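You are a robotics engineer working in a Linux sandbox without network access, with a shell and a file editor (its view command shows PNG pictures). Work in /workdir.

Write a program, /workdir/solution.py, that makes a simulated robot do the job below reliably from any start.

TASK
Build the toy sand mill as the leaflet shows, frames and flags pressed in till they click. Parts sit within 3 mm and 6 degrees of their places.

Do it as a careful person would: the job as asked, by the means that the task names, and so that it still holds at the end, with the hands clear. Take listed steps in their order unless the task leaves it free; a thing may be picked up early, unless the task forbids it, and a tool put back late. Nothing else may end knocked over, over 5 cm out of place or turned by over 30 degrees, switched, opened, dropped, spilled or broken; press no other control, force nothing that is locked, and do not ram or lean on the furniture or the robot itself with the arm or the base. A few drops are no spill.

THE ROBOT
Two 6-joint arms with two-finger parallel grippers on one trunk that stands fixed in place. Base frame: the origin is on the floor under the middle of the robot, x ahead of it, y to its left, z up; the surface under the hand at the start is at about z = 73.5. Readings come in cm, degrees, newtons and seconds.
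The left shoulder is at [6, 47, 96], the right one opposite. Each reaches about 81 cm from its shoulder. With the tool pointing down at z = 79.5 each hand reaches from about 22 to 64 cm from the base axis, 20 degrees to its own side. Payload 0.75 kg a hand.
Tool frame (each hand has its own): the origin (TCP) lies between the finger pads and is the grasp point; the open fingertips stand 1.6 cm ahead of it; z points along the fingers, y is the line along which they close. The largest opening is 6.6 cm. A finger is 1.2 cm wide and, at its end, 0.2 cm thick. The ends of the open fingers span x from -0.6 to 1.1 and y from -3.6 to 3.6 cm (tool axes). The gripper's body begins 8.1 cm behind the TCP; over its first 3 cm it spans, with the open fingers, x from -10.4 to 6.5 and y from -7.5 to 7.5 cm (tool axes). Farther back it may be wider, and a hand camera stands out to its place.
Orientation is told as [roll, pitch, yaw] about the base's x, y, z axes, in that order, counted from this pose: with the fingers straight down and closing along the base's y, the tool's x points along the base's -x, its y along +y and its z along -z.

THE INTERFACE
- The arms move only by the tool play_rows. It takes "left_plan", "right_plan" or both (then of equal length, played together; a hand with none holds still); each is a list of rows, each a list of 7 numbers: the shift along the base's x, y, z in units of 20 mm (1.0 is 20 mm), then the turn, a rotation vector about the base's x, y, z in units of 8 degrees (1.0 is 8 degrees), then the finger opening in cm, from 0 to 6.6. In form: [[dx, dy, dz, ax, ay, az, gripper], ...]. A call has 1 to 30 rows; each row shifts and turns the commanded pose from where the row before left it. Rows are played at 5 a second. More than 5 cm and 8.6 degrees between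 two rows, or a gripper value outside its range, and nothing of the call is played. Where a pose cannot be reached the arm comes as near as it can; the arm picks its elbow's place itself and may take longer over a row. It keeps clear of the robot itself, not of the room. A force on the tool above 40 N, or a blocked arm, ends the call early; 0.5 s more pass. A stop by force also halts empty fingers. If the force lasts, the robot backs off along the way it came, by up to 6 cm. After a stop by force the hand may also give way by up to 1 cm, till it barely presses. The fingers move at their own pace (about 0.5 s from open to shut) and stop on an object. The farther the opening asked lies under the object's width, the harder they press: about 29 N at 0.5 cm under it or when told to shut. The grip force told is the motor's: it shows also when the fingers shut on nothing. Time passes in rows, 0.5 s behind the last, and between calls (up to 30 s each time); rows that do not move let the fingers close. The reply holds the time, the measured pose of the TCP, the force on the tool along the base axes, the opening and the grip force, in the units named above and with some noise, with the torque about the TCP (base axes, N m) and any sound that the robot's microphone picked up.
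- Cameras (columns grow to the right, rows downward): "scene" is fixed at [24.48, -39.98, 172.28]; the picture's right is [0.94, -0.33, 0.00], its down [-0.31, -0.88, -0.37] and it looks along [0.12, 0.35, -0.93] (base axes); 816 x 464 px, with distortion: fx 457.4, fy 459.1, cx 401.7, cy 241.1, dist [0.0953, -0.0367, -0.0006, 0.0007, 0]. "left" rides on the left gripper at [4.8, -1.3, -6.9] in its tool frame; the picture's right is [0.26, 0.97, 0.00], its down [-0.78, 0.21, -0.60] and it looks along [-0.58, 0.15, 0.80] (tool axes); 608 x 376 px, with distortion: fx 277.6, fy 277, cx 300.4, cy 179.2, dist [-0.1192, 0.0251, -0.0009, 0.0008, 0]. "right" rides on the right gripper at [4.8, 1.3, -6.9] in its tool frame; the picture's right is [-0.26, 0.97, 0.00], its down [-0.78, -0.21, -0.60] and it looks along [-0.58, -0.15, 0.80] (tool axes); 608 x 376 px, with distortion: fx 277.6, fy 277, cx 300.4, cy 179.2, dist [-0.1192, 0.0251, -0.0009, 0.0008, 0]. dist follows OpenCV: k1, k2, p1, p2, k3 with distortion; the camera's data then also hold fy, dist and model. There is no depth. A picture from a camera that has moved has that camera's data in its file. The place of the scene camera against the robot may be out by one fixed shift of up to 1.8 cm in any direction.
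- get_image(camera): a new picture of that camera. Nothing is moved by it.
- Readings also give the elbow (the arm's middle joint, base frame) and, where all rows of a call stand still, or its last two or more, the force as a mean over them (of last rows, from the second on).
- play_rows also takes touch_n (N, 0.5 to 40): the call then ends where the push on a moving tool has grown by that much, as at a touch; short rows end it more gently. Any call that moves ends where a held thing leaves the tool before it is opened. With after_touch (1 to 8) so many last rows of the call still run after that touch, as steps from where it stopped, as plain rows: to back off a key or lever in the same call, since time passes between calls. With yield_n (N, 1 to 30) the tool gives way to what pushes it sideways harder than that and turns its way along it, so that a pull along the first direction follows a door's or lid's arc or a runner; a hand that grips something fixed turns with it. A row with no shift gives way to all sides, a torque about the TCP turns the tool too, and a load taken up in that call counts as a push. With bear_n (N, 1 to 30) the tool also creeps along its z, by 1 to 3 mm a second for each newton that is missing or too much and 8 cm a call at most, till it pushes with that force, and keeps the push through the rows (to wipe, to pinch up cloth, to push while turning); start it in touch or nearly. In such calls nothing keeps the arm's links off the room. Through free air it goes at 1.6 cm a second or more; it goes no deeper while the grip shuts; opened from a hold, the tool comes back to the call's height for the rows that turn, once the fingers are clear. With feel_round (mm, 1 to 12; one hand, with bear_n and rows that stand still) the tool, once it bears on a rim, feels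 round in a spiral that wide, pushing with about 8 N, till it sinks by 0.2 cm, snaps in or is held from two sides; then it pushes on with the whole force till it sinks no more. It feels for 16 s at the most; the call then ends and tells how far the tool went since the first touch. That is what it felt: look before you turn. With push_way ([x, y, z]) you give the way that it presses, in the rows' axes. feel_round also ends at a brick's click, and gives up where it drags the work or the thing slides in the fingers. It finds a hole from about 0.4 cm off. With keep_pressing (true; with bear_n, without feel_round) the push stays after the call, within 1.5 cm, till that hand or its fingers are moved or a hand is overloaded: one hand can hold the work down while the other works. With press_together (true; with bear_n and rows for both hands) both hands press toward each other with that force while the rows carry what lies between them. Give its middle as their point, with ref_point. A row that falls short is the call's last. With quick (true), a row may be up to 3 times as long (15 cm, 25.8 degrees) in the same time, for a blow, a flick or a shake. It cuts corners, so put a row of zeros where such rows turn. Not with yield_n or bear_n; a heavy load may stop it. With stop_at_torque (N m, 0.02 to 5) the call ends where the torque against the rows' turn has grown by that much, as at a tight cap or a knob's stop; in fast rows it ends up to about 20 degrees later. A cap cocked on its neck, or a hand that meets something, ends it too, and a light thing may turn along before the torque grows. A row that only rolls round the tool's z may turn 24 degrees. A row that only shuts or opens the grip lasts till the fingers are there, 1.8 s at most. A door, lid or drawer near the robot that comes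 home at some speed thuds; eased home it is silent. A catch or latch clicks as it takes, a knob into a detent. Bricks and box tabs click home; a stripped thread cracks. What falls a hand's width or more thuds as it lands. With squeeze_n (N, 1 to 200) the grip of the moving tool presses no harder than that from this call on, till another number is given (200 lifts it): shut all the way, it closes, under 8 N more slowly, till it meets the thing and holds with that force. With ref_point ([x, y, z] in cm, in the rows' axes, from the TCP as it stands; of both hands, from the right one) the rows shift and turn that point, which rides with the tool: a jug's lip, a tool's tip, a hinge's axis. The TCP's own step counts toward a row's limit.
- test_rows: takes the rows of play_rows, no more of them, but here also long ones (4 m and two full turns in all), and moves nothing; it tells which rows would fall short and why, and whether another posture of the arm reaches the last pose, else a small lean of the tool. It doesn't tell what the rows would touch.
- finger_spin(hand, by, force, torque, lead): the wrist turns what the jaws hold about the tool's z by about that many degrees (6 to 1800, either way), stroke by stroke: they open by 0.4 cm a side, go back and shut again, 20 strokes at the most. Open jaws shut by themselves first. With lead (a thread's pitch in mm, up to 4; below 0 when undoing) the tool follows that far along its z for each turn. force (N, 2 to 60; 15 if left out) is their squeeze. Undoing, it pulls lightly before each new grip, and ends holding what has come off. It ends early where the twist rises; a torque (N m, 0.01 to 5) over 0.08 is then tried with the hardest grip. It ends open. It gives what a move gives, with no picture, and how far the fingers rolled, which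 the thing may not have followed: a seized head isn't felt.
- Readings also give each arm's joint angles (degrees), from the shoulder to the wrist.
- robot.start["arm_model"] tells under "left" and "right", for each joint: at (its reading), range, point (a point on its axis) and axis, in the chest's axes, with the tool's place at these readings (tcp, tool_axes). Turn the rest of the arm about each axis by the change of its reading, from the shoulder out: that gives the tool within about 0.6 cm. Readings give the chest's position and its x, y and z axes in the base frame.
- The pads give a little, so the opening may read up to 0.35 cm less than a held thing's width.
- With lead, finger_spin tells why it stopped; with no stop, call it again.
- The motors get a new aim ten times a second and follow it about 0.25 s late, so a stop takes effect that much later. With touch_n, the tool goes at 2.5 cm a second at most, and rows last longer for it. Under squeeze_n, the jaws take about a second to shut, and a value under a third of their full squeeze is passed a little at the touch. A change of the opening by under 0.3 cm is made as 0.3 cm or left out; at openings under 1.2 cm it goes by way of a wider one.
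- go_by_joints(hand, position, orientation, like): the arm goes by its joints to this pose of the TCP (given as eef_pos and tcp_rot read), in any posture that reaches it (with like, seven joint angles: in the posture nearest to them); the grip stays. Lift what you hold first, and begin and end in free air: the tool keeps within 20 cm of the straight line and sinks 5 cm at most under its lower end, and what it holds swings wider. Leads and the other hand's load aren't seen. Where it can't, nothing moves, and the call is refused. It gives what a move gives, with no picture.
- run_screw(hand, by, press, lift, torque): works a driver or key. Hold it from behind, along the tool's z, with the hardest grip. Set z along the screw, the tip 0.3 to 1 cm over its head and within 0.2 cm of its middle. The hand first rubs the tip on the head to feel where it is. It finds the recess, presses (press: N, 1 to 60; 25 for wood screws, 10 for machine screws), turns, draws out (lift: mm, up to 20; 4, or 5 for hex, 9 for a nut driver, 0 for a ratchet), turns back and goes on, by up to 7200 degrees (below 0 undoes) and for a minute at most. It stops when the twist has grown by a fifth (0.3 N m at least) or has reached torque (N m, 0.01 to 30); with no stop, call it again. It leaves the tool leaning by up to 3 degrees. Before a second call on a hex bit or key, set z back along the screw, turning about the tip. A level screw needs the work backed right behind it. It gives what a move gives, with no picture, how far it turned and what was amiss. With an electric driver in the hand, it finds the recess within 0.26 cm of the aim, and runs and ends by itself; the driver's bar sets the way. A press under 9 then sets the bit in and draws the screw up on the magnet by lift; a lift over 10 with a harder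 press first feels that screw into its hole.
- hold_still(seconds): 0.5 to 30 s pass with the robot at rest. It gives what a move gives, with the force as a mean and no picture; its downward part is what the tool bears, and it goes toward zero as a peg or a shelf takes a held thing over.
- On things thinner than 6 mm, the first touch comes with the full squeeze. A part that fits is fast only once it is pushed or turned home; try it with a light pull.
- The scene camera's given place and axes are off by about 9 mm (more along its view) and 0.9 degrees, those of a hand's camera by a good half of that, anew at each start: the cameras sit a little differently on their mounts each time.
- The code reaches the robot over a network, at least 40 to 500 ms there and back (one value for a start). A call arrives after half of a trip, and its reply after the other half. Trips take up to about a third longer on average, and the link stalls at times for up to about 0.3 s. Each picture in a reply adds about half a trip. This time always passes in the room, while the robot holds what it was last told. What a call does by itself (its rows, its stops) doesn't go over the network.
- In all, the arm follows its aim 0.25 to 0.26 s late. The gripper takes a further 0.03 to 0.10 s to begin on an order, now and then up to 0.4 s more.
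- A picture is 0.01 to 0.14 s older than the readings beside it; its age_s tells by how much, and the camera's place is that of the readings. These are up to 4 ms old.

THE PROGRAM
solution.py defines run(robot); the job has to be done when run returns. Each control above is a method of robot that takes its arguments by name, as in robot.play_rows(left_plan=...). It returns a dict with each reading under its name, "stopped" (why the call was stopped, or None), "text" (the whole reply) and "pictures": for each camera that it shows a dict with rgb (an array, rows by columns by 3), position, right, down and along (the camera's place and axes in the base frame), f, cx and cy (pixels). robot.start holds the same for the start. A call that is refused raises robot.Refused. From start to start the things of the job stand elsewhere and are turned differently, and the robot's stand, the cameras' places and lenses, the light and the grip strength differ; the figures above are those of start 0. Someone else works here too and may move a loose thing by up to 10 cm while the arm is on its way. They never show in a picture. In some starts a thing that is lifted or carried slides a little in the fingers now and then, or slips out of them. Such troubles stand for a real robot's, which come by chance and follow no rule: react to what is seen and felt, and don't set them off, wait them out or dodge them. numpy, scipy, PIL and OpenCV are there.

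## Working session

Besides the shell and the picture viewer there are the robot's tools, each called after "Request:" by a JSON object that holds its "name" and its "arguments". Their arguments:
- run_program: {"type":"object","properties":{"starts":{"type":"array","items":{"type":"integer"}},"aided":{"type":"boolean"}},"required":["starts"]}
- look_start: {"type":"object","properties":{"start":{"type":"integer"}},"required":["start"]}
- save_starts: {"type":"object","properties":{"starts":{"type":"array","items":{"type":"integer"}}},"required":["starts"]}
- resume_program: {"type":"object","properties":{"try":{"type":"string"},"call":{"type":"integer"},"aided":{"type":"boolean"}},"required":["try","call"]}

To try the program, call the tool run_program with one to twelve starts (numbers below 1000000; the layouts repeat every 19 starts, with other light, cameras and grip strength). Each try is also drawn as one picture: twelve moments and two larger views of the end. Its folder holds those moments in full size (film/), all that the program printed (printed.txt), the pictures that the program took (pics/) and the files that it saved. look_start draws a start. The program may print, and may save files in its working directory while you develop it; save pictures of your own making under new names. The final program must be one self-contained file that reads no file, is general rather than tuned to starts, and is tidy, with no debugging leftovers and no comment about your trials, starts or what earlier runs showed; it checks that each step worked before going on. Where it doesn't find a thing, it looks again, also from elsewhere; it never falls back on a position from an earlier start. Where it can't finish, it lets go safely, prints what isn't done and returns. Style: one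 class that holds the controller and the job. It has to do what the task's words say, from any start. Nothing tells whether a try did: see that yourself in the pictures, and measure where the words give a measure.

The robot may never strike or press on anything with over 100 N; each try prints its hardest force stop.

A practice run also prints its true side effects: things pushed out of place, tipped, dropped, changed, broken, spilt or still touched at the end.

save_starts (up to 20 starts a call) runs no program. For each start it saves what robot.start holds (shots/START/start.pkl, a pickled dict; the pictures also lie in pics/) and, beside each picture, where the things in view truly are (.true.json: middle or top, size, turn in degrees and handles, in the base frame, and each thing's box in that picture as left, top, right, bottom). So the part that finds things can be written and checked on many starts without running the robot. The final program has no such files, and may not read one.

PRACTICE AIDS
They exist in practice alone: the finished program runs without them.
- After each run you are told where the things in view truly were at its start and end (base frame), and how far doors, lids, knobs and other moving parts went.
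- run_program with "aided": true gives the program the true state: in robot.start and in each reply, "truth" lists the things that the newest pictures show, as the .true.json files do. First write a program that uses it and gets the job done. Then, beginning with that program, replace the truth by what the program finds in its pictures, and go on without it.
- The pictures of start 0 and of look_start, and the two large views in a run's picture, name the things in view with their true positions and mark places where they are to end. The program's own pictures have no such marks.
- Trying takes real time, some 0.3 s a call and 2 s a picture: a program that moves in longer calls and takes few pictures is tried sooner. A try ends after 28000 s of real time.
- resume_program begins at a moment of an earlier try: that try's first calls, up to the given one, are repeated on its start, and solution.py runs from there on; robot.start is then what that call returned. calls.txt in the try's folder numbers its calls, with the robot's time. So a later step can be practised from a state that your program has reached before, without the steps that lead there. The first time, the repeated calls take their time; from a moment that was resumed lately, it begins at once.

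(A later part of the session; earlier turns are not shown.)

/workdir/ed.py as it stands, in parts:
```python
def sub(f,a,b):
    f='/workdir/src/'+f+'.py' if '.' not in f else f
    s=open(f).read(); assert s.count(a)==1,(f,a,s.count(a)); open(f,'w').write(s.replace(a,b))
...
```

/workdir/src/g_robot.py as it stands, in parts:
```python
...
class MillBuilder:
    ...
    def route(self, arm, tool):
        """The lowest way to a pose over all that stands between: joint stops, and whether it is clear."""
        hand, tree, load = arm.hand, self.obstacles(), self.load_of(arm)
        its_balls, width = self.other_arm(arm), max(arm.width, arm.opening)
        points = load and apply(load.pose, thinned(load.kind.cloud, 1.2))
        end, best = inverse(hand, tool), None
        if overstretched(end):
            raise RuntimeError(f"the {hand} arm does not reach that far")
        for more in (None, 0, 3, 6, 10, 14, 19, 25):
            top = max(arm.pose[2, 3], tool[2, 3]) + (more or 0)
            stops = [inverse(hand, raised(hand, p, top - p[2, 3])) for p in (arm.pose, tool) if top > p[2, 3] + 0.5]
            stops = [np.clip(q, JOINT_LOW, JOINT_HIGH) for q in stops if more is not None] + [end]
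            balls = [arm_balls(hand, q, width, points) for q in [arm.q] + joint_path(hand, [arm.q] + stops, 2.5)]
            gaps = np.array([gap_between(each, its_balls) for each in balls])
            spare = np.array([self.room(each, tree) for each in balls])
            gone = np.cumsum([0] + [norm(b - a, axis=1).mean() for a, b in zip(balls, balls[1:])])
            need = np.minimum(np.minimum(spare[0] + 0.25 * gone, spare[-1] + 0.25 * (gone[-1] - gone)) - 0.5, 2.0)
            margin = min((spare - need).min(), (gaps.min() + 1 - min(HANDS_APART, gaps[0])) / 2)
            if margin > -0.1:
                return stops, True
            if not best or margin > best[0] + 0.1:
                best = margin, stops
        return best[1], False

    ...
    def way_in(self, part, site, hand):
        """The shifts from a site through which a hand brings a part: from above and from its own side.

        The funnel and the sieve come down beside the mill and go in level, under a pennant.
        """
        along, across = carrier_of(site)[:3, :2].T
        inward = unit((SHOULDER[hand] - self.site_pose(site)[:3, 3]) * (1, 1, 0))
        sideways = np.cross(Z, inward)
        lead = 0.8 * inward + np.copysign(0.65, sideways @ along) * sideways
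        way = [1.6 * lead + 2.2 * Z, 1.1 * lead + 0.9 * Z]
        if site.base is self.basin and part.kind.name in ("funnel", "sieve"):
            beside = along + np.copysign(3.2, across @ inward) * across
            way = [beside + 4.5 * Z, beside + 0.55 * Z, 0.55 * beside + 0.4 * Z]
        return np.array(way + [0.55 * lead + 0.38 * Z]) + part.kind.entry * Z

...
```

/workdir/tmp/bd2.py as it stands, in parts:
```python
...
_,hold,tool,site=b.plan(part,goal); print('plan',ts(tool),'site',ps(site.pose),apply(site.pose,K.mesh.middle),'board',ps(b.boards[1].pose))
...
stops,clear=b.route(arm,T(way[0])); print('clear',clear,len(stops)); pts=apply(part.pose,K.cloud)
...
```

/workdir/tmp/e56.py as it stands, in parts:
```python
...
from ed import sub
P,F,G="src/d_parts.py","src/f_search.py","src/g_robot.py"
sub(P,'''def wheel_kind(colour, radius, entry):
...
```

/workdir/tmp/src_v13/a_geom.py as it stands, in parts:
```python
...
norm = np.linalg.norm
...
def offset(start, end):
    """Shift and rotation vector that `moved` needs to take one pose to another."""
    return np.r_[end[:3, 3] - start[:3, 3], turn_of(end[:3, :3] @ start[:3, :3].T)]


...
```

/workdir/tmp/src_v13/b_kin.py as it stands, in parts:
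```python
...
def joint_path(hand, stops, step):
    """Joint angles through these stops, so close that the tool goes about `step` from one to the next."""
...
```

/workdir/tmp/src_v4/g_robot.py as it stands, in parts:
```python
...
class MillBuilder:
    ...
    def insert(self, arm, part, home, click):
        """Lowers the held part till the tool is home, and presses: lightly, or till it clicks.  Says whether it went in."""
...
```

```bash
cd /workdir && cat > tmp/e57.py <<'EOF'
import sys; sys.path.insert(0,'.')
from ed import sub
G="src/g_robot.py"
sub(G,'''        """The lowest way to a pose over all that stands between: joint stops, and whether it is clear."""
''','''        """The lowest way to a pose over all that stands between: joint stops, and whether it is clear.

        If all ways are tight, one that rises first is preferred.
        """
''')
sub(G,"joint_path(hand, [arm.q] + stops, 2.5)]","joint_path(hand, [arm.q] + stops, 1.8)]")
sub(G,'''                return stops, True
''','''                return stops, True
            margin += 0.12 * min(more or 0, 6, norm(offset(arm.pose, tool)[:2]))
''')
EOF
python tmp/e57.py; echo "-- route only"; python tmp/bd2.py | sed 's/  */ /g' | tail -n +4 | cut -c1-110
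cat > tmp/e58.py <<'EOF'
import sys; sys.path.insert(0,'.')
from ed import sub
G="src/g_robot.py"
sub(G,'''        The funnel and the sieve come down beside the mill and go in level, under a pennant.
''','''        The funnel and the sieve come down beside the mill and go in level, under a pennant.
        On a free spot a part comes straight down.
''')
sub(G,"        lead = 0.8 * inward + np.copysign(0.65, sideways @ along) * sideways\n","        lead = 0.8 * inward + np.copysign(0.65, sideways @ along) * sideways if site.base else 0 * Z\n")
EOF
python tmp/e58.py; echo "-- both"; python tmp/bd2.py | sed 's/  */ /g' | cut -c1-130; for r in runs/037_start*; do grep -c 'route not clear' $r/log.txt; done; grep -h -A1 'route not clear' runs/037_start{227,234,236}/log.txt | grep travel | sed 's/  */ /g' | cut -c1-110
```

```text
-- route only
clear False 3
[ 32.9 -25.8 80.9] yaw126 tilt-11 roll0 hand 3.6 [ 33. -25. 80.] flag 0.0 [ 37. -30. 80.]
[ 32.7 -26.1 82.9] yaw126 tilt-11 roll0 hand 4.7 [ 33. -26. 81.] flag 1.7 [ 36. -31. 81.]
[ 32.3 -26.4 85. ] yaw126 tilt-11 roll0 hand 6.0 [ 33. -27. 84.] flag 3.8 [ 36. -31. 83.]
[ 32.4 -24.7 85. ] yaw128 tilt-12 roll-1 hand 5.4 [ 32. -25. 83.] flag 3.8 [ 36. -30. 83.]
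[ 32.4 -23. 85. ] yaw130 tilt-12 roll-3 hand 5.0 [ 32. -23. 83.] flag 4.5 [ 37. -28. 83.]
[ 32.3 -21.3 85. ] yaw132 tilt-13 roll-4 hand 5.0 [ 32. -22. 83.] flag 5.1 [ 32. -21. 83.]
[ 32.1 -19.5 85. ] yaw134 tilt-14 roll-6 hand 5.4 [ 32. -20. 83.] flag 5.7 [ 33. -20. 84.]
[ 32.4 -19.2 83.1] yaw134 tilt-14 roll-6 hand 4.0 [ 32. -20. 82.] flag 3.9 [ 38. -22. 82.]
[ 32.6 -19. 81.1] yaw134 tilt-14 roll-6 hand 3.1 [ 33. -20. 80.] flag 2.0 [ 38. -22. 80.]
[ 32.6 -18.8 79.1] yaw134 tilt-14 roll-6 hand 2.2 [ 32. -20. 80.] flag 0.4 [ 38. -22. 78.]
[ 32.6 -18.3 77.8] yaw134 tilt-14 roll-6 hand 2.1 [ 32. -20. 80.] flag 0.6 [ 38. -22. 77.]
[ 32.7 -17.7 77.3] yaw134 tilt-14 roll-6 hand 1.6 [ 32. -16. 80.] flag 0.6 [ 38. -22. 76.]
[ 32.7 -17.2 76. ] yaw134 tilt-14 roll-6 hand 0.7 [ 32. -15. 79.] flag 0.9 [ 37. -21. 75.]
-- both
plan [ 32.3 -26.2 76.3] yaw126 tilt-11 roll0 site [ 31.98 -16.33 75.03] [86.8 35.9 34.7] [ 35. -18. 74.92] board [ 39.32 -23.05 73
lifted [ 33. -25.7 78.8] yaw126 tilt-11 roll0
held [-0.03 -0.01 -0.27 -5.36 -0.66 -1.97]
clear False 3
[ 32.9 -25.8 80.9] yaw126 tilt-11 roll0 hand 3.6 [ 33. -25. 80.] flag 0.0 [ 37. -30. 80.]
[ 32.7 -26.1 82.9] yaw126 tilt-11 roll0 hand 4.7 [ 33. -26. 81.] flag 1.7 [ 36. -31. 81.]
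[ 32.3 -26.4 85. ] yaw126 tilt-11 roll0 hand 6.0 [ 33. -27. 84.] flag 3.8 [ 36. -31. 83.]
[ 32.5 -24.3 85. ] yaw128 tilt-12 roll-1 hand 5.3 [ 32. -25. 83.] flag 3.9 [ 36. -29. 83.]
[ 32.6 -22.2 85. ] yaw130 tilt-12 roll-3 hand 5.0 [ 33. -23. 83.] flag 5.0 [ 32. -22. 83.]
[ 32.5 -20. 85. ] yaw132 tilt-13 roll-4 hand 5.2 [ 32. -20. 83.] flag 5.6 [ 32. -19. 83.]
[ 32.2 -17.9 85. ] yaw134 tilt-14 roll-6 hand 6.1 [ 33. -18. 84.] flag 5.5 [ 32. -17. 83.]
[ 32.4 -17.6 83.1] yaw134 tilt-14 roll-6 hand 4.6 [ 33. -17. 82.] flag 3.7 [ 32. -17. 81.]
[ 32.6 -17.3 81.1] yaw134 tilt-14 roll-6 hand 3.3 [ 33. -17. 81.] flag 1.9 [ 37. -22. 80.]
[ 32.7 -17.2 79.1] yaw134 tilt-14 roll-6 hand 2.2 [ 33. -16. 80.] flag 0.9 [ 38. -21. 78.]
[ 32.7 -17.2 77.8] yaw134 tilt-14 roll-6 hand 1.5 [ 33. -16. 80.] flag 0.9 [ 37. -21. 77.]
[ 32.7 -17.2 77.3] yaw134 tilt-14 roll-6 hand 1.3 [ 33. -16. 79.] flag 0.9 [ 37. -21. 76.]
[ 32.7 -17.2 76. ] yaw134 tilt-14 roll-6 hand 0.7 [ 32. -15. 79.] flag 0.9 [ 37. -21. 75.]
12
8
12
11
 travel [65 t126 cpu44] l [35.2 -2.5 79.2] yaw-93 tilt9 roll1 q [ 58. 50. 62. 5. 59. -37.] err 0.3 0.6
 travel [104 t183 cpu47] l [37.9 -5.6 85.5] yaw-45 tilt19 roll2 q [61. 48. 56. -9. 58. 19.] err 0.3 0.4
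 travel [173 t278 cpu52] r [35. -5.6 89.5] yaw45 tilt2 roll-1 q [56. 32. 75. -2. 71. 11.] err 0.0 0.2
 travel [217 t338 cpu57] l [35.4 -2.7 88.4] yaw-46 tilt4 roll1 q [60. 48. 48. -2. 80. 14.] err 0.2 0.4
 travel [316 t472 cpu68] r [35. -5.6 96.3] yaw44 tilt7 roll-1 q [56. 26. 72. -2. 75. 13.] err 0.2 0.3
 travel [359 t532 cpu73] l [35.3 -2.5 95.2] yaw-46 tilt10 roll0 q [61. 42. 48. -3. 81. 15.] err 0.3 0.2
 travel [600 t899 cpu122] r [ 34. -7.3 103. ] yaw-32 tilt-21 roll1 q [46. 28. 58. 21. 97. 80.] err 0.3 0.6
 travel [54 t108 cpu46] l [33.5 14.4 81.8] yaw-15 tilt10 roll0 q [ 53. 23. 108. -9. 41. 44.] err 0.1 0.3
 travel [100 t165 cpu49] l [38.1 -5.7 85.6] yaw-45 tilt20 roll0 q [61. 47. 57. -7. 57. 18.] err 0.2 0.4
 travel [167 t253 cpu54] r [35.1 -5.8 89.5] yaw43 tilt2 roll-4 q [57. 33. 74. -5. 73. 15.] err 0.3 0.4
 travel [213 t312 cpu58] l [34.1 -1. 88.3] yaw-47 tilt25 roll-0 q [62. 30. 85. -9. 42. 21.] err 0.5 0.9
 travel [317 t441 cpu68] r [35.2 -5.7 96.3] yaw44 tilt7 roll-0 q [56. 26. 73. -2. 75. 12.] err 0.3 0.6
 travel [362 t502 cpu76] l [35.4 -2.2 95.2] yaw-45 tilt10 roll1 q [61. 41. 50. -3. 80. 16.] err 0.4 0.3
 travel [387 t539 cpu85] r [ 60.4 -29.9 80.1] yaw3 tilt-3 roll-0 q [17. 59. 44. 1. 81. 14.] err 0.2 0.5
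 travel [397 t556 cpu85] r [ 33.2 -49.9 78.4] yaw46 tilt-1 roll-6 q [ -3. 10. 140. -11. 26. -39.] err 0.1 0.1
 travel [408 t575 cpu89] r [ 36.1 -49.8 79.2] yaw45 tilt-43 roll1 q [ 10. 35. 107. -24. 77. -22.] err 0.1 0.2
 travel [418 t591 cpu90] r [ 48.1 -32.6 81.3] yaw-85 tilt51 roll4 q [ 37. 47. 80. -43. 85. 140.] err 0.3 0.3
 travel [58 t122 cpu47] l [34.2 15.7 86.7] yaw-30 tilt-0 roll0 q [ 48. 21. 100. -0. 60. 18.] err 0.3 0.1
 travel [93 t169 cpu49] l [55.8 35.6 89. ] yaw-63 tilt-0 roll0 q [ 13. 35. 71. -0. 74. -50.] err 0.2 0.6
 travel [176 t286 cpu56] r [35.9 -5.7 89.2] yaw46 tilt-5 roll0 q [54. 39. 63. 1. 84. 7.] err 0.2 0.1
 travel [224 t354 cpu62] l [36. -2.4 88.3] yaw-43 tilt10 roll-0 q [60. 44. 57. -3. 70. 18.] err 0.2 0.2
 travel [325 t488 cpu72] r [35.6 -5.6 96.3] yaw47 tilt5 roll-0 q [55. 29. 67. -1. 80. 8.] err 0.6 0.4
 travel [370 t546 cpu77] l [35.9 -2.3 95.2] yaw-43 tilt9 roll0 q [60. 41. 48. -3. 81. 17.] err 0.3 0.2
 travel [430 t640 cpu91] r [ 57.3 -26.2 81.4] yaw74 tilt49 roll-0 q [ 8. 43. 88. 67. 49. -114.] err 0.2 0.3
 travel [514 t769 cpu109] r [ 40.6 -47.2 79.3] yaw-135 tilt-43 roll-0 q [-21. 21. 138. 89. 38. 32.] err 0.1 0.
 travel [564 t844 cpu113] l [41.4 10.4 98.9] yaw-135 tilt40 roll0 q [ 32. 36. 59. 39. 94. -104.] err 0.3 0.6
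```

```bash
cd /workdir && ls -d runs/0*_start* | while read d; do n=${d##*start}; if [ $((n%19)) = 10 ] && [ -f $d/state_step11.pkl ]; then echo $d; W=140 tmp/fl.sh ${d#runs/} 9 12 'plan|MISHAP' | grep -v 'w 0.2'; fi; done | tail -24; grep -n -A27 'def route' src/g_robot.py | tail -22
```

```text
 plan [776 t1140 cpu237] funnel [ 37.52 -33.11 76.81] right [ 37.8 -32.8 79.6] yaw45 tilt-9 roll1 w 5.8 direct
runs/032_start219
 plan [413 t682 cpu94] flag [ 54.22 -29.52 74.53] right [ 55.6 -29.6 75.6] yaw28 tilt33 roll-15 w 0.6 via [10. -4.2 2.1] [ 0. 0. 180.]
MISHAP [569 t902 cpu109] the flag does not go in
MISHAP [699 t1077 cpu123] the flag does not go in
 plan [709 t1100 cpu127] flag [ 54.67 -25.48 75.08] right [ 53.8 -26.6 76.5] yaw8 tilt-18 roll-0 w 0.6 via [10. -4.2 2.1] [ 0. 0. 45.]
 plan [711 t1108 cpu141] flag [ 54.35 -25.54 74.5 ] right [ 53.4 -26.8 76.1] yaw14 tilt-7 roll-0 w 0.6 via [ 41.33 -31.02 75.03] [ 42.6 102.
 plan [734 t1157 cpu145] flag [ 42.96 -27.94 75.21] right [ 43.2 -29. 75.8] yaw45 tilt-43 roll-0 w 0.6 via [10. -4.2 2.1] [0. 0. 0.]
MISHAP [912 t1405 cpu163] the flag does not go in
MISHAP [1047 t1588 cpu181] the flag does not go in
MISHAP [1185 t1778 cpu200] the flag does not go in
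MISHAP [1214 t1835 cpu211] the flag was not caught by the fingers
MISHAP [1214 t1835 cpu211] GIVEN UP
 plan [1216 t1839 cpu237] flag [ 34.56 -27.46 74.8 ] right [ 34.5 -29. 76.2] yaw-54 tilt-4 roll-0 w 0.6 via [ 33.33 -21.02 75.03] [ 42.6 102
 plan [1240 t1908 cpu242] flag [ 34.98 -18.01 75.09] right [ 35.2 -19.1 75.8] yaw45 tilt-43 roll-0 w 0.6 via [10. 4.2 2.1] [ 0. 0. 180.]
MISHAP [1379 t2116 cpu260] the flag does not go in
MISHAP [1515 t2308 cpu273] the flag does not go in
MISHAP [1649 t2491 cpu288] the flag does not go in
MISHAP [1785 t2682 cpu306] the flag does not go in
MISHAP [1918 t2863 cpu321] the flag does not go in
MISHAP [2050 t3043 cpu339] the flag does not go in
MISHAP [2187 t3257 cpu379] the flag does not go in
MISHAP [2187 t3257 cpu379] GIVEN UP
 plan [2200 t3282 cpu380] funnel [ 37.4 -33.01 76.82] right [ 37.5 -33.1 79.7] yaw-30 tilt10 roll1 w 5.8 direct
298-        its_balls, width = self.other_arm(arm), max(arm.width, arm.opening)
299-        points = load and apply(load.pose, thinned(load.kind.cloud, 1.2))
300-        end, best = inverse(hand, tool), None
301-        if overstretched(end):
302-            raise RuntimeError(f"the {hand} arm does not reach that far")
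303-        for more in (None, 0, 3, 6, 10, 14, 19, 25):
304-            top = max(arm.pose[2, 3], tool[2, 3]) + (more or 0)
305-            stops = [inverse(hand, raised(hand, p, top - p[2, 3])) for p in (arm.pose, tool) if top > p[2, 3] + 0.5]
306-            stops = [np.clip(q, JOINT_LOW, JOINT_HIGH) for q in stops if more is not None] + [end]
307-            balls = [arm_balls(hand, q, width, points) for q in [arm.q] + joint_path(hand, [arm.q] + stops, 1.8)]
308-            gaps = np.array([gap_between(each, its_balls) for each in balls])
309-            spare = np.array([self.room(each, tree) for each in balls])
310-            gone = np.cumsum([0] + [norm(b - a, axis=1).mean() for a, b in zip(balls, balls[1:])])
311-            need = np.minimum(np.minimum(spare[0] + 0.25 * gone, spare[-1] + 0.25 * (gone[-1] - gone)) - 0.5, 2.0)
312-            margin = min((spare - need).min(), (gaps.min() + 1 - min(HANDS_APART, gaps[0])) / 2)
313-            if margin > -0.1:
314-                return stops, True
315-            margin += 0.12 * min(more or 0, 6, norm(offset(arm.pose, tool)[:2]))
316-            if not best or margin > best[0] + 0.1:
317-                best = margin, stops
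318-        return best[1], False
319-
```

```bash
cd /workdir && cat > tmp/e59.py <<'EOF'
import sys; sys.path.insert(0,'.')
from ed import sub
G="src/g_robot.py"
sub(G,"        for more in (None, 0, 3, 6, 10, 14, 19, 25):\n","        for over, more in [([], 0), *product([[arm.pose, tool]], (0, 3, 6, 10, 14, 19, 25)), ([tool], 8), ([tool], 14)]:\n")
sub(G,"tool[2, 3]) + (more or 0)\n","tool[2, 3]) + more\n")
sub(G,"for p in (arm.pose, tool) if top >","for p in over if top >")
sub(G,"for q in stops if more is not None] + [end]","for q in stops] + [end]")
sub(G,"margin += 0.12 * min(more or 0, 6, norm(offset(arm.pose, tool)[:2]))","margin += 0.12 * (len(over) == 2) * min(more, 6, norm(offset(arm.pose, tool)[:2]))")
sub(G,"If all ways are tight, one that rises first is preferred.","Last tried are ways that rise at a slant.  If all are tight, one that rises straight up is preferred.")
EOF
python tmp/e59.py; python tmp/bd2.py | sed 's/  */ /g' | tail -n +4 | cut -c1-110; ./build.sh; awk 'length>120' solution.py
```

```text
clear True 2
[ 33.1 -24.4 80. ] yaw127 tilt-12 roll-1 hand 2.2 [ 32. -25. 80.] flag 0.7 [ 37. -30. 79.]
[ 33. -23.1 81.3] yaw129 tilt-12 roll-2 hand 2.3 [ 33. -23. 80.] flag 1.7 [ 32. -22. 80.]
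[ 32.9 -21.8 82.7] yaw130 tilt-12 roll-3 hand 3.0 [ 33. -22. 81.] flag 2.9 [ 32. -21. 81.]
[ 32.7 -20.6 84.1] yaw132 tilt-13 roll-4 hand 4.3 [ 33. -21. 83.] flag 4.5 [ 32. -20. 83.]
[ 32.3 -19.4 85.5] yaw133 tilt-13 roll-5 hand 5.9 [ 32. -20. 84.] flag 6.2 [ 33. -20. 84.]
[ 31.9 -18.3 86.9] yaw134 tilt-14 roll-6 hand 7.6 [ 32. -19. 85.] flag 7.4 [ 31. -17. 85.]
[ 32.2 -17.9 85. ] yaw134 tilt-14 roll-6 hand 6.1 [ 33. -18. 84.] flag 5.5 [ 32. -17. 83.]
[ 32.5 -17.6 83.1] yaw134 tilt-14 roll-6 hand 4.6 [ 33. -17. 82.] flag 3.7 [ 31. -16. 82.]
[ 32.6 -17.3 81.1] yaw134 tilt-14 roll-6 hand 3.4 [ 33. -17. 81.] flag 1.9 [ 37. -22. 80.]
[ 32.7 -17.2 79.1] yaw134 tilt-14 roll-6 hand 2.2 [ 33. -16. 80.] flag 0.9 [ 38. -21. 78.]
[ 32.7 -17.2 77.8] yaw134 tilt-14 roll-6 hand 1.5 [ 33. -16. 80.] flag 0.9 [ 37. -21. 77.]
[ 32.7 -17.2 77.3] yaw134 tilt-14 roll-6 hand 1.3 [ 33. -16. 79.] flag 0.9 [ 37. -21. 76.]
[ 32.7 -17.2 76. ] yaw134 tilt-14 roll-6 hand 0.7 [ 32. -15. 79.] flag 0.9 [ 37. -21. 75.]
2076 solution.py
```

```bash
cd /workdir && cp solution.py tmp/final_v14.py && rm -rf tmp/src_v14 && cp -r src tmp/src_v14 && tail -4 solution.py && grep -c '^class ' solution.py
```

```text
def run(robot):
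    MillBuilder(robot).build()
1
```

Request:
{"name": "run_program", "arguments": {"starts": [250,251,252,253,254,255,256,257,258,259,260,261]}}

```text
start 250: the program ran to its end; ended at 983 s after 688 calls; force stops 0; side effects: none; picture: runs/042_start250/film.png
truly, at the start (base frame, cm): blue mill basin middle [47.7, 3.9, 74.3], turned 29.0 degrees; pink catch cup middle [31.2, 21.0, 75.3], turned -144.0 degrees; large yellow wheel middle [34.6, -17.7, 78.1], turned -90.0 degrees; green mill deck middle [33.4, 32.3, 75.0], turned -48.0 degrees; small purple wheel middle [44.1, -17.7, 77.4], turned -90.0 degrees; white mill deck middle [43.0, 33.0, 75.0], turned -90.0 degrees; red mill funnel middle [47.6, -38.1, 76.0], turned 115.0 degrees; yellow mill sieve middle [38.3, -34.6, 75.6], turned 122.0 degrees; tall red frame middle [53.0, 37.2, 79.6], turned -90.0 degrees; tall red frame middle [53.0, 25.6, 79.6], turned -90.0 degrees; short orange frame middle [53.0, 31.4, 78.5], turned -90.0 degrees; short orange frame middle [53.0, 19.8, 78.5], turned -90.0 degrees; green flag middle [54.8, -13.4, 74.7], turned -178.0 degrees; green flag middle [53.2, -29.9, 74.8], turned 108.0 degrees; wheel board middle [44.0, -22.5, 76.0], turned -90.0 degrees; frame board middle [44.0, 28.5, 74.5], turned -90.0 degrees
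truly, at the end (base frame, cm): blue mill basin middle [35.2, 0.3, 74.3], turned -49.0 degrees; pink catch cup middle [35.2, 0.3, 74.8], turned -115.0 degrees; large yellow wheel middle [35.3, 0.3, 79.3], turned 131.0 degrees; green mill deck middle [35.3, 0.4, 83.7], turned -49.0 degrees; small purple wheel middle [35.2, 0.4, 87.2], turned -50.0 degrees; white mill deck middle [35.3, 0.3, 90.7], turned -50.0 degrees; red mill funnel middle [35.3, 0.3, 92.8], turned -124.0 degrees; yellow mill sieve middle [35.3, 0.3, 96.0], turned -61.0 degrees; tall red frame middle [37.9, -2.8, 79.1], turned -50.0 degrees; tall red frame middle [32.5, 3.5, 79.1], turned -50.0 degrees; short orange frame middle [38.0, -2.8, 87.2], turned -50.0 degrees; short orange frame middle [32.5, 3.6, 87.2], turned -49.0 degrees; green flag middle [33.2, 2.8, 94.7], turned -50.0 degrees; green flag middle [38.7, -3.6, 94.7], turned -50.0 degrees; frame board middle [44.0, 28.5, 74.5], turned -90.0 degrees; wheel board middle [44.0, -22.5, 76.0], turned -90.0 degrees

start 251: the program ran to its end; ended at 867 s after 598 calls; force stops 0; side effects: none; picture: runs/042_start251/film.png
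truly, at the start (base frame, cm): blue mill basin middle [52.5, -5.8, 74.3], turned 63.0 degrees; pink catch cup middle [45.1, 10.6, 75.3], turned 170.0 degrees; large yellow wheel middle [35.9, -28.8, 78.1], turned -91.0 degrees; green mill deck middle [35.7, 25.3, 75.0], turned 94.0 degrees; small purple wheel middle [45.4, -29.0, 77.4], turned -91.0 degrees; white mill deck middle [46.9, 34.1, 74.6], turned -26.0 degrees; red mill funnel middle [36.6, -40.6, 77.2], turned -91.0 degrees; yellow mill sieve middle [47.9, -42.2, 75.7], turned 148.0 degrees; tall red frame middle [53.0, 27.2, 79.6], turned -90.0 degrees; tall red frame middle [53.0, 15.6, 79.6], turned -90.0 degrees; short orange frame middle [53.0, 21.4, 78.5], turned -90.0 degrees; short orange frame middle [53.0, 9.8, 78.5], turned -90.0 degrees; green flag middle [62.8, -35.4, 73.9], turned 174.0 degrees; green flag middle [55.1, -39.2, 78.9], turned -91.0 degrees; frame board middle [44.0, 18.5, 74.5], turned -90.0 degrees; wheel board middle [45.2, -33.8, 76.0], turned -91.0 degrees
truly, at the end (base frame, cm): blue mill basin middle [34.4, -5.1, 74.3], turned -46.0 degrees; pink catch cup middle [34.5, -5.2, 74.8], turned 120.0 degrees; large yellow wheel middle [34.5, -5.2, 79.3], turned -46.0 degrees; green mill deck middle [34.4, -5.2, 83.7], turned 134.0 degrees; small purple wheel middle [34.4, -5.0, 87.2], turned -46.0 degrees; white mill deck middle [34.4, -5.2, 90.7], turned -46.0 degrees; red mill funnel middle [34.5, -5.2, 92.8], turned 4.0 degrees; yellow mill sieve middle [34.4, -5.2, 96.0], turned -125.0 degrees; tall red frame middle [37.3, -8.2, 79.1], turned -46.0 degrees; tall red frame middle [31.5, -2.1, 79.1], turned -46.0 degrees; short orange frame middle [37.3, -8.2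, 87.2], turned -46.0 degrees; short orange frame middle [31.5, -2.1, 87.2], turned -46.0 degrees; green flag middle [32.2, -2.9, 94.7], turned -46.0 degrees; green flag middle [38.0, -8.9, 94.7], turned -46.0 degrees; wheel board middle [45.2, -33.8, 76.0], turned -91.0 degrees; frame board middle [44.0, 18.5, 74.5], turned -90.0 degrees
Trying again: the cup is no longer where it was.

start 252: the program ran to its end; ended at 925 s after 654 calls; force stops 0; side effects: none; picture: runs/042_start252/film.png
truly, at the start (base frame, cm): blue mill basin middle [39.8, -10.7, 74.3], turned -77.0 degrees; pink catch cup middle [36.4, 4.9, 75.3], turned -131.0 degrees; large yellow wheel middle [29.2, -35.7, 78.1], turned -90.0 degrees; green mill deck middle [26.3, 19.1, 75.0], turned -94.0 degrees; small purple wheel middle [38.7, -35.6, 77.4], turned -90.0 degrees; white mill deck middle [35.3, 18.5, 75.0], turned -94.0 degrees; red mill funnel middle [30.3, -47.5, 77.2], turned -90.0 degrees; yellow mill sieve middle [40.2, -53.2, 75.4], turned -133.0 degrees; tall red frame middle [45.6, 21.9, 79.6], turned -94.0 degrees; tall red frame middle [44.7, 10.3, 79.6], turned -94.0 degrees; short orange frame middle [45.1, 16.1, 78.5], turned -94.0 degrees; short orange frame middle [44.3, 4.6, 78.5], turned -94.0 degrees; green flag middle [52.6, -46.0, 74.6], turned 7.0 degrees; green flag middle [49.9, -51.1, 74.6], turned 3.0 degrees; wheel board middle [38.7, -40.4, 76.0], turned -90.0 degrees; frame board middle [35.9, 13.9, 74.5], turned -94.0 degrees
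truly, at the end (base frame, cm): blue mill basin middle [34.4, -9.1, 74.3], turned -45.0 degrees; pink catch cup middle [34.5, -9.3, 74.8], turned -98.0 degrees; large yellow wheel middle [34.4, -9.1, 79.3], turned -45.0 degrees; green mill deck middle [34.4, -9.0, 83.7], turned 135.0 degrees; small purple wheel middle [34.4, -8.9, 87.2], turned -45.0 degrees; white mill deck middle [34.4, -9.0, 90.7], turned -46.0 degrees; red mill funnel middle [34.5, -9.0, 92.8], turned 76.0 degrees; yellow mill sieve middle [34.5, -9.0, 96.0], turned 33.0 degrees; tall red frame middle [31.5, -6.1, 79.1], turned -45.0 degrees; tall red frame middle [37.4, -12.1, 79.1], turned -45.0 degrees; short orange frame middle [37.4, -12.0, 87.2], turned -45.0 degrees; short orange frame middle [31.5, -6.0, 87.2], turned -45.0 degrees; green flag middle [38.0, -12.7, 94.7], turned -46.0 degrees; green flag middle [32.2, -6.7, 94.7], turned -46.0 degrees; wheel board middle [38.8, -40.4, 76.0], turned -90.0 degrees; frame board middle [36.0, 13.9, 74.5], turned -94.0 degrees

start 253: the program ran to its end; ended at 1318 s after 732 calls; force stops 0; side effects: none; picture: runs/042_start253/film.png
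truly, at the start (base frame, cm): blue mill basin middle [42.0, -1.7, 74.3], turned 65.0 degrees; pink catch cup middle [33.7, 14.3, 75.3], turned 150.0 degrees; large yellow wheel middle [29.6, -22.7, 78.1], turned -90.0 degrees; green mill deck middle [47.5, 40.5, 74.6], turned 88.0 degrees; small purple wheel middle [39.1, -22.7, 77.4], turned -90.0 degrees; white mill deck middle [35.9, 31.6, 75.0], turned -46.0 degrees; red mill funnel middle [31.8, -40.7, 76.0], turned 93.0 degrees; yellow mill sieve middle [42.3, -43.9, 74.8], turned -121.0 degrees; tall red frame middle [48.0, 32.2, 79.6], turned -90.0 degrees; tall red frame middle [48.0, 20.6, 79.6], turned -90.0 degrees; short orange frame middle [48.0, 26.4, 78.5], turned -90.0 degrees; short orange frame middle [48.0, 14.8, 78.5], turned -90.0 degrees; green flag middle [61.7, -30.8, 73.9], turned -88.0 degrees; green flag middle [43.0, -32.2, 74.8], turned -108.0 degrees; wheel board middle [39.0, -27.5, 76.0], turned -90.0 degrees; frame board middle [39.0, 23.5, 74.5], turned -90.0 degrees
truly, at the end (base frame, cm): blue mill basin middle [35.4, -3.3, 74.3], turned -45.0 degrees; pink catch cup middle [35.4, -3.2, 74.8], turned 78.0 degrees; large yellow wheel middle [35.4, -3.3, 79.3], turned -45.0 degrees; green mill deck middle [35.4, -3.2, 83.7], turned -45.0 degrees; small purple wheel middle [35.4, -3.2, 87.2], turned -45.0 degrees; white mill deck middle [35.4, -3.2, 90.7], turned -46.0 degrees; red mill funnel middle [35.5, -3.2, 92.8], turned 162.0 degrees; yellow mill sieve middle [35.5, -3.2, 96.0], turned -156.0 degrees; tall red frame middle [38.3, -6.2, 79.1], turned -45.0 degrees; tall red frame middle [32.4, -0.3, 79.1], turned -45.0 degrees; short orange frame middle [38.3, -6.2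, 87.2], turned -45.0 degrees; short orange frame middle [32.4, -0.2, 87.2], turned -45.0 degrees; green flag middle [39.0, -6.9, 94.7], turned -46.0 degrees; green flag middle [33.1, -0.9, 94.7], turned -45.0 degrees; wheel board middle [39.0, -27.5, 76.0], turned -90.0 degrees; frame board middle [39.0, 23.5, 74.5], turned -90.0 degrees
Trying again: the right arm stopped short: stopped in row 1 (right hand): the held thing left the tool; the commanded pose is now the measured one.
Trying again: the flag was not caught by the fingers.

start 254: the program ran to its end; ended at 1051 s after 642 calls; force stops 0; side effects: none; picture: runs/042_start254/film.png
truly, at the start (base frame, cm): blue mill basin middle [45.9, -11.5, 74.3], turned 34.0 degrees; pink catch cup middle [39.8, 12.3, 75.3], turned -69.0 degrees; large yellow wheel middle [29.6, -32.7, 78.1], turned -90.0 degrees; green mill deck middle [27.7, 23.7, 75.0], turned 98.0 degrees; small purple wheel middle [39.1, -32.7, 77.4], turned -90.0 degrees; white mill deck middle [41.1, 30.4, 74.1], turned -21.0 degrees; red mill funnel middle [30.3, -48.5, 76.9], turned -26.0 degrees; yellow mill sieve middle [46.3, -50.6, 75.4], turned -17.0 degrees; tall red frame middle [48.0, 22.2, 79.6], turned -90.0 degrees; tall red frame middle [48.0, 10.6, 79.6], turned -90.0 degrees; short orange frame middle [48.0, 16.4, 78.5], turned -90.0 degrees; short orange frame middle [48.0, 4.8, 78.5], turned -90.0 degrees; green flag middle [55.7, -38.8, 73.9], turned 5.0 degrees; green flag middle [42.7, -43.2, 74.8], turned 3.0 degrees; frame board middle [39.0, 13.5, 74.5], turned -90.0 degrees; wheel board middle [39.0, -37.5, 76.0], turned -90.0 degrees
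truly, at the end (base frame, cm): blue mill basin middle [34.9, -9.6, 74.3], turned -45.0 degrees; pink catch cup middle [34.9, -9.5, 74.8], turned -126.0 degrees; large yellow wheel middle [34.9, -9.6, 79.3], turned -45.0 degrees; green mill deck middle [34.9, -9.5, 83.7], turned -45.0 degrees; small purple wheel middle [34.8, -9.4, 87.2], turned -45.0 degrees; white mill deck middle [34.8, -9.5, 90.7], turned -45.0 degrees; red mill funnel middle [34.8, -9.5, 92.8], turned 108.0 degrees; yellow mill sieve middle [34.9, -9.4, 96.0], turned 148.0 degrees; tall red frame middle [37.8, -12.6, 79.1], turned -45.0 degrees; tall red frame middle [31.9, -6.6, 79.1], turned -45.0 degrees; short orange frame middle [37.8, -12.5, 87.2], turned -45.0 degrees; short orange frame middle [31.9, -6.6, 87.2], turned -45.0 degrees; green flag middle [32.5, -7.3, 94.7], turned -45.0 degrees; green flag middle [38.5, -13.2, 94.7], turned -45.0 degrees; wheel board middle [39.0, -37.5, 76.0], turned -90.0 degrees; frame board middle [39.0, 13.5, 74.5], turned -90.0 degrees

start 255: the program ran to its end; ended at 997 s after 704 calls; force stops 0; side effects: none; picture: runs/042_start255/film.png
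truly, at the start (base frame, cm): blue mill basin middle [52.0, -0.1, 74.3], turned 91.0 degrees; pink catch cup middle [39.0, 14.7, 75.3], turned 6.0 degrees; large yellow wheel middle [39.6, -22.7, 78.1], turned -90.0 degrees; green mill deck middle [37.9, 39.2, 74.7], turned -95.0 degrees; small purple wheel middle [49.1, -22.7, 77.4], turned -90.0 degrees; white mill deck middle [45.6, 27.5, 75.0], turned -169.0 degrees; red mill funnel middle [40.5, -34.5, 77.2], turned -90.0 degrees; yellow mill sieve middle [54.8, -43.5, 74.8], turned 1.0 degrees; tall red frame middle [57.9, 33.0, 79.6], turned -92.0 degrees; tall red frame middle [57.5, 21.5, 79.6], turned -92.0 degrees; short orange frame middle [57.7, 27.3, 78.5], turned -92.0 degrees; short orange frame middle [57.3, 15.7, 78.5], turned -92.0 degrees; green flag middle [61.9, -18.8, 74.4], turned 75.0 degrees; green flag middle [41.0, -41.7, 73.9], turned -101.0 degrees; wheel board middle [49.0, -27.5, 76.0], turned -90.0 degrees; frame board middle [48.6, 24.7, 74.5], turned -92.0 degrees
truly, at the end (base frame, cm): blue mill basin middle [36.6, -3.7, 74.3], turned -44.0 degrees; pink catch cup middle [36.5, -3.8, 74.8], turned -54.0 degrees; large yellow wheel middle [36.6, -3.7, 79.3], turned -44.0 degrees; green mill deck middle [36.6, -3.8, 83.7], turned 136.0 degrees; small purple wheel middle [36.5, -3.7, 87.2], turned -44.0 degrees; white mill deck middle [36.6, -3.7, 90.7], turned -44.0 degrees; red mill funnel middle [36.6, -3.8, 92.8], turned -171.0 degrees; yellow mill sieve middle [36.6, -3.7, 96.0], turned 121.0 degrees; tall red frame middle [39.7, -6.7, 79.1], turned -44.0 degrees; tall red frame middle [33.6, -0.8, 79.1], turned -44.0 degrees; short orange frame middle [39.6, -6.7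, 87.2], turned -43.0 degrees; short orange frame middle [33.6, -0.9, 87.2], turned -44.0 degrees; green flag middle [40.4, -7.3, 94.7], turned -43.0 degrees; green flag middle [34.3, -1.5, 94.7], turned -45.0 degrees; wheel board middle [49.0, -27.5, 76.0], turned -90.0 degrees; frame board middle [48.6, 24.7, 74.5], turned -92.0 degrees
Trying again: the white deck is no longer where it was.

start 256: the program ran to its end; ended at 966 s after 649 calls; force stops 0; side effects: none; picture: runs/042_start256/film.png
truly, at the start (base frame, cm): blue mill basin middle [54.7, -6.8, 74.3], turned 151.0 degrees; pink catch cup middle [31.8, 8.0, 75.3], turned 138.0 degrees; large yellow wheel middle [34.6, -27.7, 78.1], turned -90.0 degrees; green mill deck middle [33.1, 25.5, 75.0], turned 83.0 degrees; small purple wheel middle [44.1, -27.7, 77.4], turned -90.0 degrees; white mill deck middle [47.9, 35.1, 74.6], turned -81.0 degrees; red mill funnel middle [59.4, -37.2, 75.9], turned -149.0 degrees; yellow mill sieve middle [45.0, -45.0, 75.5], turned -74.0 degrees; tall red frame middle [53.0, 27.2, 79.6], turned -90.0 degrees; tall red frame middle [53.0, 15.6, 79.6], turned -90.0 degrees; short orange frame middle [53.0, 21.4, 78.5], turned -90.0 degrees; short orange frame middle [53.0, 9.8, 78.5], turned -90.0 degrees; green flag middle [57.8, -32.3, 74.5], turned 167.0 degrees; green flag middle [37.6, -48.4, 74.2], turned -112.0 degrees; wheel board middle [44.0, -32.5, 76.0], turned -90.0 degrees; frame board middle [44.0, 18.5, 74.5], turned -90.0 degrees
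truly, at the end (base frame, cm): blue mill basin middle [35.3, -5.6, 74.3], turned -44.0 degrees; pink catch cup middle [35.4, -5.6, 74.8], turned 153.0 degrees; large yellow wheel middle [35.3, -5.5, 79.3], turned -44.0 degrees; green mill deck middle [35.3, -5.6, 83.7], turned 136.0 degrees; small purple wheel middle [35.5, -5.6, 87.2], turned -44.0 degrees; white mill deck middle [35.4, -5.5, 90.7], turned 136.0 degrees; red mill funnel middle [35.5, -5.5, 92.8], turned -18.0 degrees; yellow mill sieve middle [35.4, -5.5, 96.0], turned 125.0 degrees; tall red frame middle [38.3, -8.5, 79.1], turned -45.0 degrees; tall red frame middle [32.3, -2.6, 79.1], turned -44.0 degrees; short orange frame middle [38.3, -8.5, 87.2], turned -44.0 degrees; short orange frame middle [32.3, -2.6, 87.2], turned -44.0 degrees; green flag middle [39.1, -9.2, 94.7], turned -45.0 degrees; green flag middle [33.1, -3.3, 94.7], turned -44.0 degrees; wheel board middle [44.0, -32.5, 76.0], turned -90.0 degrees; frame board middle [44.0, 18.5, 74.5], turned -90.0 degrees

start 257: the program ran to its end; ended at 937 s after 660 calls; force stops 0; side effects: none; picture: runs/042_start257/film.png
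truly, at the start (base frame, cm): blue mill basin middle [41.3, 5.4, 74.3], turned 19.0 degrees; pink catch cup middle [39.4, 28.1, 75.3], turned -16.0 degrees; large yellow wheel middle [30.0, -17.7, 78.1], turned -90.0 degrees; green mill deck middle [31.2, 43.1, 74.6], turned 19.0 degrees; small purple wheel middle [39.5, -17.7, 77.4], turned -90.0 degrees; white mill deck middle [47.6, 45.6, 74.1], turned 171.0 degrees; red mill funnel middle [37.6, -32.5, 76.9], turned -94.0 degrees; yellow mill sieve middle [47.8, -39.0, 74.8], turned -99.0 degrees; tall red frame middle [47.2, 36.9, 79.6], turned -91.0 degrees; tall red frame middle [47.0, 25.4, 79.6], turned -91.0 degrees; short orange frame middle [47.1, 31.1, 78.5], turned -91.0 degrees; short orange frame middle [46.8, 19.6, 78.5], turned -91.0 degrees; green flag middle [54.4, -28.8, 74.4], turned 117.0 degrees; green flag middle [34.7, -26.9, 74.8], turned 37.0 degrees; wheel board middle [39.5, -22.5, 76.0], turned -90.0 degrees; frame board middle [38.0, 28.5, 74.5], turned -91.0 degrees
truly, at the end (base frame, cm): blue mill basin middle [34.7, 0.6, 74.3], turned -48.0 degrees; pink catch cup middle [34.8, 0.5, 74.8], turned -18.0 degrees; large yellow wheel middle [34.8, 0.6, 79.3], turned -47.0 degrees; green mill deck middle [34.7, 0.6, 83.7], turned -48.0 degrees; small purple wheel middle [34.8, 0.6, 87.2], turned -48.0 degrees; white mill deck middle [34.8, 0.6, 90.7], turned 132.0 degrees; red mill funnel middle [34.8, 0.6, 92.8], turned 167.0 degrees; yellow mill sieve middle [34.8, 0.7, 96.0], turned 33.0 degrees; tall red frame middle [37.6, -2.5, 79.1], turned -48.0 degrees; tall red frame middle [31.9, 3.7, 79.1], turned -48.0 degrees; short orange frame middle [37.6, -2.5, 87.2], turned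 -48.0 degrees; short orange frame middle [31.9, 3.7, 87.2], turned -48.0 degrees; green flag middle [38.3, -3.2, 94.7], turned -48.0 degrees; green flag middle [32.6, 3.0, 94.7], turned -48.0 degrees; frame board middle [38.1, 28.5, 74.5], turned -91.0 degrees; wheel board middle [39.5, -22.4, 76.0], turned -90.0 degrees

start 258: the program ran to its end; ended at 1173 s after 723 calls; force stops 0; side effects: none; picture: runs/042_start258/film.png
truly, at the start (base frame, cm): blue mill basin middle [54.2, 5.7, 74.3], turned -84.0 degrees; pink catch cup middle [45.5, 24.9, 75.3], turned 92.0 degrees; large yellow wheel middle [34.6, -17.7, 78.1], turned -90.0 degrees; green mill deck middle [33.5, 33.6, 75.0], turned -92.0 degrees; small purple wheel middle [44.1, -17.7, 77.4], turned -90.0 degrees; white mill deck middle [42.4, 40.8, 74.9], turned 110.0 degrees; red mill funnel middle [39.7, -31.4, 76.9], turned -95.0 degrees; tall red frame middle [52.7, 37.1, 79.6], turned -92.0 degrees; tall red frame middle [52.3, 25.5, 79.6], turned -92.0 degrees; short orange frame middle [52.5, 31.3, 78.5], turned -92.0 degrees; short orange frame middle [52.0, 19.7, 78.5], turned -92.0 degrees; green flag middle [57.6, -25.7, 74.8], turned -6.0 degrees; green flag middle [46.6, -30.6, 74.8], turned 5.0 degrees; wheel board middle [44.0, -22.5, 76.0], turned -90.0 degrees; frame board middle [43.4, 28.7, 74.5], turned -92.0 degrees; sand mill leaflet middle [73.4, 13.0, 86.8], turned -91.0 degrees
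truly, at the end (base frame, cm): blue mill basin middle [35.4, 0.9, 74.3], turned -49.0 degrees; pink catch cup middle [35.4, 0.9, 74.8], turned 56.0 degrees; large yellow wheel middle [35.4, 0.9, 79.3], turned -49.0 degrees; green mill deck middle [35.4, 0.9, 83.7], turned -49.0 degrees; small purple wheel middle [35.4, 1.0, 87.2], turned -49.0 degrees; white mill deck middle [35.5, 0.9, 90.7], turned 131.0 degrees; red mill funnel middle [35.6, 1.0, 92.8], turned 37.0 degrees; yellow mill sieve middle [35.5, 0.9, 96.0], turned 43.0 degrees; tall red frame middle [38.1, -2.3, 79.1], turned -50.0 degrees; tall red frame middle [32.7, 4.1, 79.1], turned -49.0 degrees; short orange frame middle [38.2, -2.2, 87.2], turned -50.0 degrees; short orange frame middle [32.7, 4.1, 87.2], turned -49.0 degrees; green flag middle [33.4, 3.4, 94.7], turned -50.0 degrees; green flag middle [38.9, -3.0, 94.7], turned -50.0 degrees; frame board middle [43.4, 28.7, 74.5], turned -92.0 degrees; wheel board middle [44.0, -22.5, 76.0], turned -90.0 degrees
Trying again: the left arm stopped short: stopped in row 5 (left hand): the held thing left the tool; the commanded pose is now the measured one.

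start 259: the program ran to its end; ended at 1000 s after 694 calls; force stops 0; side effects: none; picture: runs/042_start259/film.png
truly, at the start (base frame, cm): blue mill basin middle [49.5, 1.1, 74.3], turned 177.0 degrees; pink catch cup middle [35.7, 15.9, 75.3], turned -18.0 degrees; large yellow wheel middle [29.6, -22.7, 78.1], turned -90.0 degrees; green mill deck middle [27.2, 29.3, 75.0], turned -83.0 degrees; small purple wheel middle [39.1, -22.7, 77.4], turned -90.0 degrees; white mill deck middle [37.2, 28.2, 75.0], turned -89.0 degrees; red mill funnel middle [36.8, -43.3, 76.0], turned -91.0 degrees; yellow mill sieve middle [40.0, -34.5, 75.7], turned -90.0 degrees; tall red frame middle [47.1, 32.7, 79.6], turned -89.0 degrees; tall red frame middle [47.4, 21.1, 79.6], turned -89.0 degrees; short orange frame middle [47.2, 26.9, 78.5], turned -89.0 degrees; short orange frame middle [47.5, 15.3, 78.5], turned -89.0 degrees; green flag middle [55.4, -39.2, 73.9], turned 175.0 degrees; green flag middle [44.0, -38.3, 74.6], turned -11.0 degrees; wheel board middle [39.0, -27.5, 76.0], turned -90.0 degrees; frame board middle [38.3, 23.8, 74.5], turned -89.0 degrees
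truly, at the end (base frame, cm): blue mill basin middle [34.9, -4.0, 74.3], turned -48.0 degrees; pink catch cup middle [34.9, -4.1, 74.8], turned -54.0 degrees; large yellow wheel middle [34.9, -3.9, 79.3], turned -48.0 degrees; green mill deck middle [34.9, -4.0, 83.7], turned 132.0 degrees; small purple wheel middle [35.0, -4.1, 87.2], turned -48.0 degrees; white mill deck middle [34.9, -4.1, 90.7], turned -48.0 degrees; red mill funnel middle [34.8, -4.2, 92.8], turned 1.0 degrees; yellow mill sieve middle [34.7, -4.2, 96.0], turned 2.0 degrees; tall red frame middle [37.7, -7.1, 79.1], turned -48.0 degrees; tall red frame middle [32.1, -0.9, 79.1], turned -48.0 degrees; short orange frame middle [32.1, -0.9, 87.2], turned -48.0 degrees; short orange frame middle [37.7, -7.2, 87.2], turned -48.0 degrees; green flag middle [38.4, -8.0, 94.7], turned -47.0 degrees; green flag middle [32.7, -1.8, 94.7], turned -49.0 degrees; wheel board middle [38.8, -27.6, 76.0], turned -89.0 degrees; frame board middle [38.3, 23.8, 74.5], turned -89.0 degrees

start 260: the program ran to its end; ended at 909 s after 651 calls; force stops 0; side effects: none; picture: runs/042_start260/film.png
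truly, at the start (base frame, cm): blue mill basin middle [51.9, 4.2, 74.3], turned -86.0 degrees; pink catch cup middle [30.5, 23.0, 75.3], turned 47.0 degrees; large yellow wheel middle [34.6, -17.7, 78.1], turned -90.0 degrees; green mill deck middle [32.4, 39.3, 75.0], turned -80.0 degrees; small purple wheel middle [44.1, -17.7, 77.4], turned -90.0 degrees; white mill deck middle [43.4, 29.1, 75.0], turned -17.0 degrees; yellow mill sieve middle [38.3, -38.8, 74.8], turned 116.0 degrees; tall red frame middle [53.0, 37.2, 79.6], turned -90.0 degrees; tall red frame middle [53.0, 25.6, 79.6], turned -90.0 degrees; short orange frame middle [53.0, 31.4, 78.5], turned -90.0 degrees; short orange frame middle [53.0, 19.8, 78.5], turned -90.0 degrees; green flag middle [58.7, -14.4, 74.5], turned 114.0 degrees; green flag middle [42.6, -28.0, 74.8], turned -41.0 degrees; wheel board middle [44.0, -22.5, 76.0], turned -90.0 degrees; frame board middle [44.0, 28.5, 74.5], turned -90.0 degrees
truly, at the end (base frame, cm): blue mill basin middle [35.2, 0.1, 74.3], turned -51.0 degrees; pink catch cup middle [35.3, 0.0, 74.8], turned 14.0 degrees; large yellow wheel middle [35.2, 0.0, 79.3], turned -52.0 degrees; green mill deck middle [35.2, 0.1, 83.7], turned -52.0 degrees; small purple wheel middle [35.2, 0.1, 87.2], turned -52.0 degrees; white mill deck middle [35.2, 0.1, 90.7], turned -52.0 degrees; red mill funnel middle [35.2, 0.0, 92.8], turned 38.0 degrees; yellow mill sieve middle [35.1, -0.1, 96.0], turned -90.0 degrees; tall red frame middle [37.8, -3.2, 79.1], turned -52.0 degrees; tall red frame middle [32.6, 3.4, 79.1], turned -52.0 degrees; short orange frame middle [37.8, -3.2, 87.2], turned -52.0 degrees; short orange frame middle [32.6, 3.4, 87.2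], turned -51.0 degrees; green flag middle [33.2, 2.6, 94.7], turned -52.0 degrees; green flag middle [38.4, -4.0, 94.7], turned -52.0 degrees; frame board middle [44.0, 28.5, 74.5], turned -90.0 degrees; wheel board middle [44.0, -22.5, 76.0], turned -90.0 degrees

start 261: the program ran to its end; ended at 981 s after 652 calls; force stops 0; side effects: none; picture: runs/042_start261/film.png
truly, at the start (base frame, cm): blue mill basin middle [54.8, -2.2, 74.3], turned 158.0 degrees; pink catch cup middle [44.2, 12.3, 75.3], turned -45.0 degrees; large yellow wheel middle [31.9, -26.4, 78.1], turned -79.0 degrees; green mill deck middle [37.4, 28.0, 75.0], turned -94.0 degrees; small purple wheel middle [41.2, -24.5, 77.4], turned -79.0 degrees; white mill deck middle [49.8, 40.6, 74.1], turned 167.0 degrees; red mill funnel middle [36.1, -46.2, 75.4], turned 21.0 degrees; tall red frame middle [53.0, 32.2, 79.6], turned -90.0 degrees; tall red frame middle [53.0, 20.6, 79.6], turned -90.0 degrees; short orange frame middle [53.0, 26.4, 78.5], turned -90.0 degrees; short orange frame middle [53.0, 14.8, 78.5], turned -90.0 degrees; green flag middle [64.7, -22.0, 73.9], turned -88.0 degrees; green flag middle [41.5, -33.3, 74.8], turned -86.0 degrees; frame board middle [44.0, 23.5, 74.5], turned -90.0 degrees; wheel board middle [42.1, -29.2, 76.0], turned -79.0 degrees
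truly, at the end (base frame, cm): blue mill basin middle [35.5, -3.8, 74.3], turned -47.0 degrees; pink catch cup middle [35.6, -3.8, 74.8], turned -51.0 degrees; large yellow wheel middle [35.6, -3.9, 79.3], turned -48.0 degrees; green mill deck middle [35.5, -3.7, 83.7], turned -47.0 degrees; small purple wheel middle [35.5, -3.7, 87.2], turned -47.0 degrees; white mill deck middle [35.5, -3.7, 90.7], turned 133.0 degrees; red mill funnel middle [35.5, -3.7, 92.8], turned -52.0 degrees; yellow mill sieve middle [35.6, -3.7, 96.0], turned -33.0 degrees; tall red frame middle [38.4, -6.9, 79.1], turned -47.0 degrees; tall red frame middle [32.7, -0.7, 79.1], turned -47.0 degrees; short orange frame middle [38.4, -6.8, 87.2], turned -47.0 degrees; short orange frame middle [32.7, -0.7, 87.2], turned -47.0 degrees; green flag middle [33.3, -1.3, 94.7], turned -48.0 degrees; green flag middle [39.0, -7.5, 94.7], turned -48.0 degrees; wheel board middle [42.0, -29.2, 76.0], turned -79.0 degrees; frame board middle [44.0, 23.5, 74.5], turned -90.0 degrees
Trying again: the white deck is no longer where it was.
```

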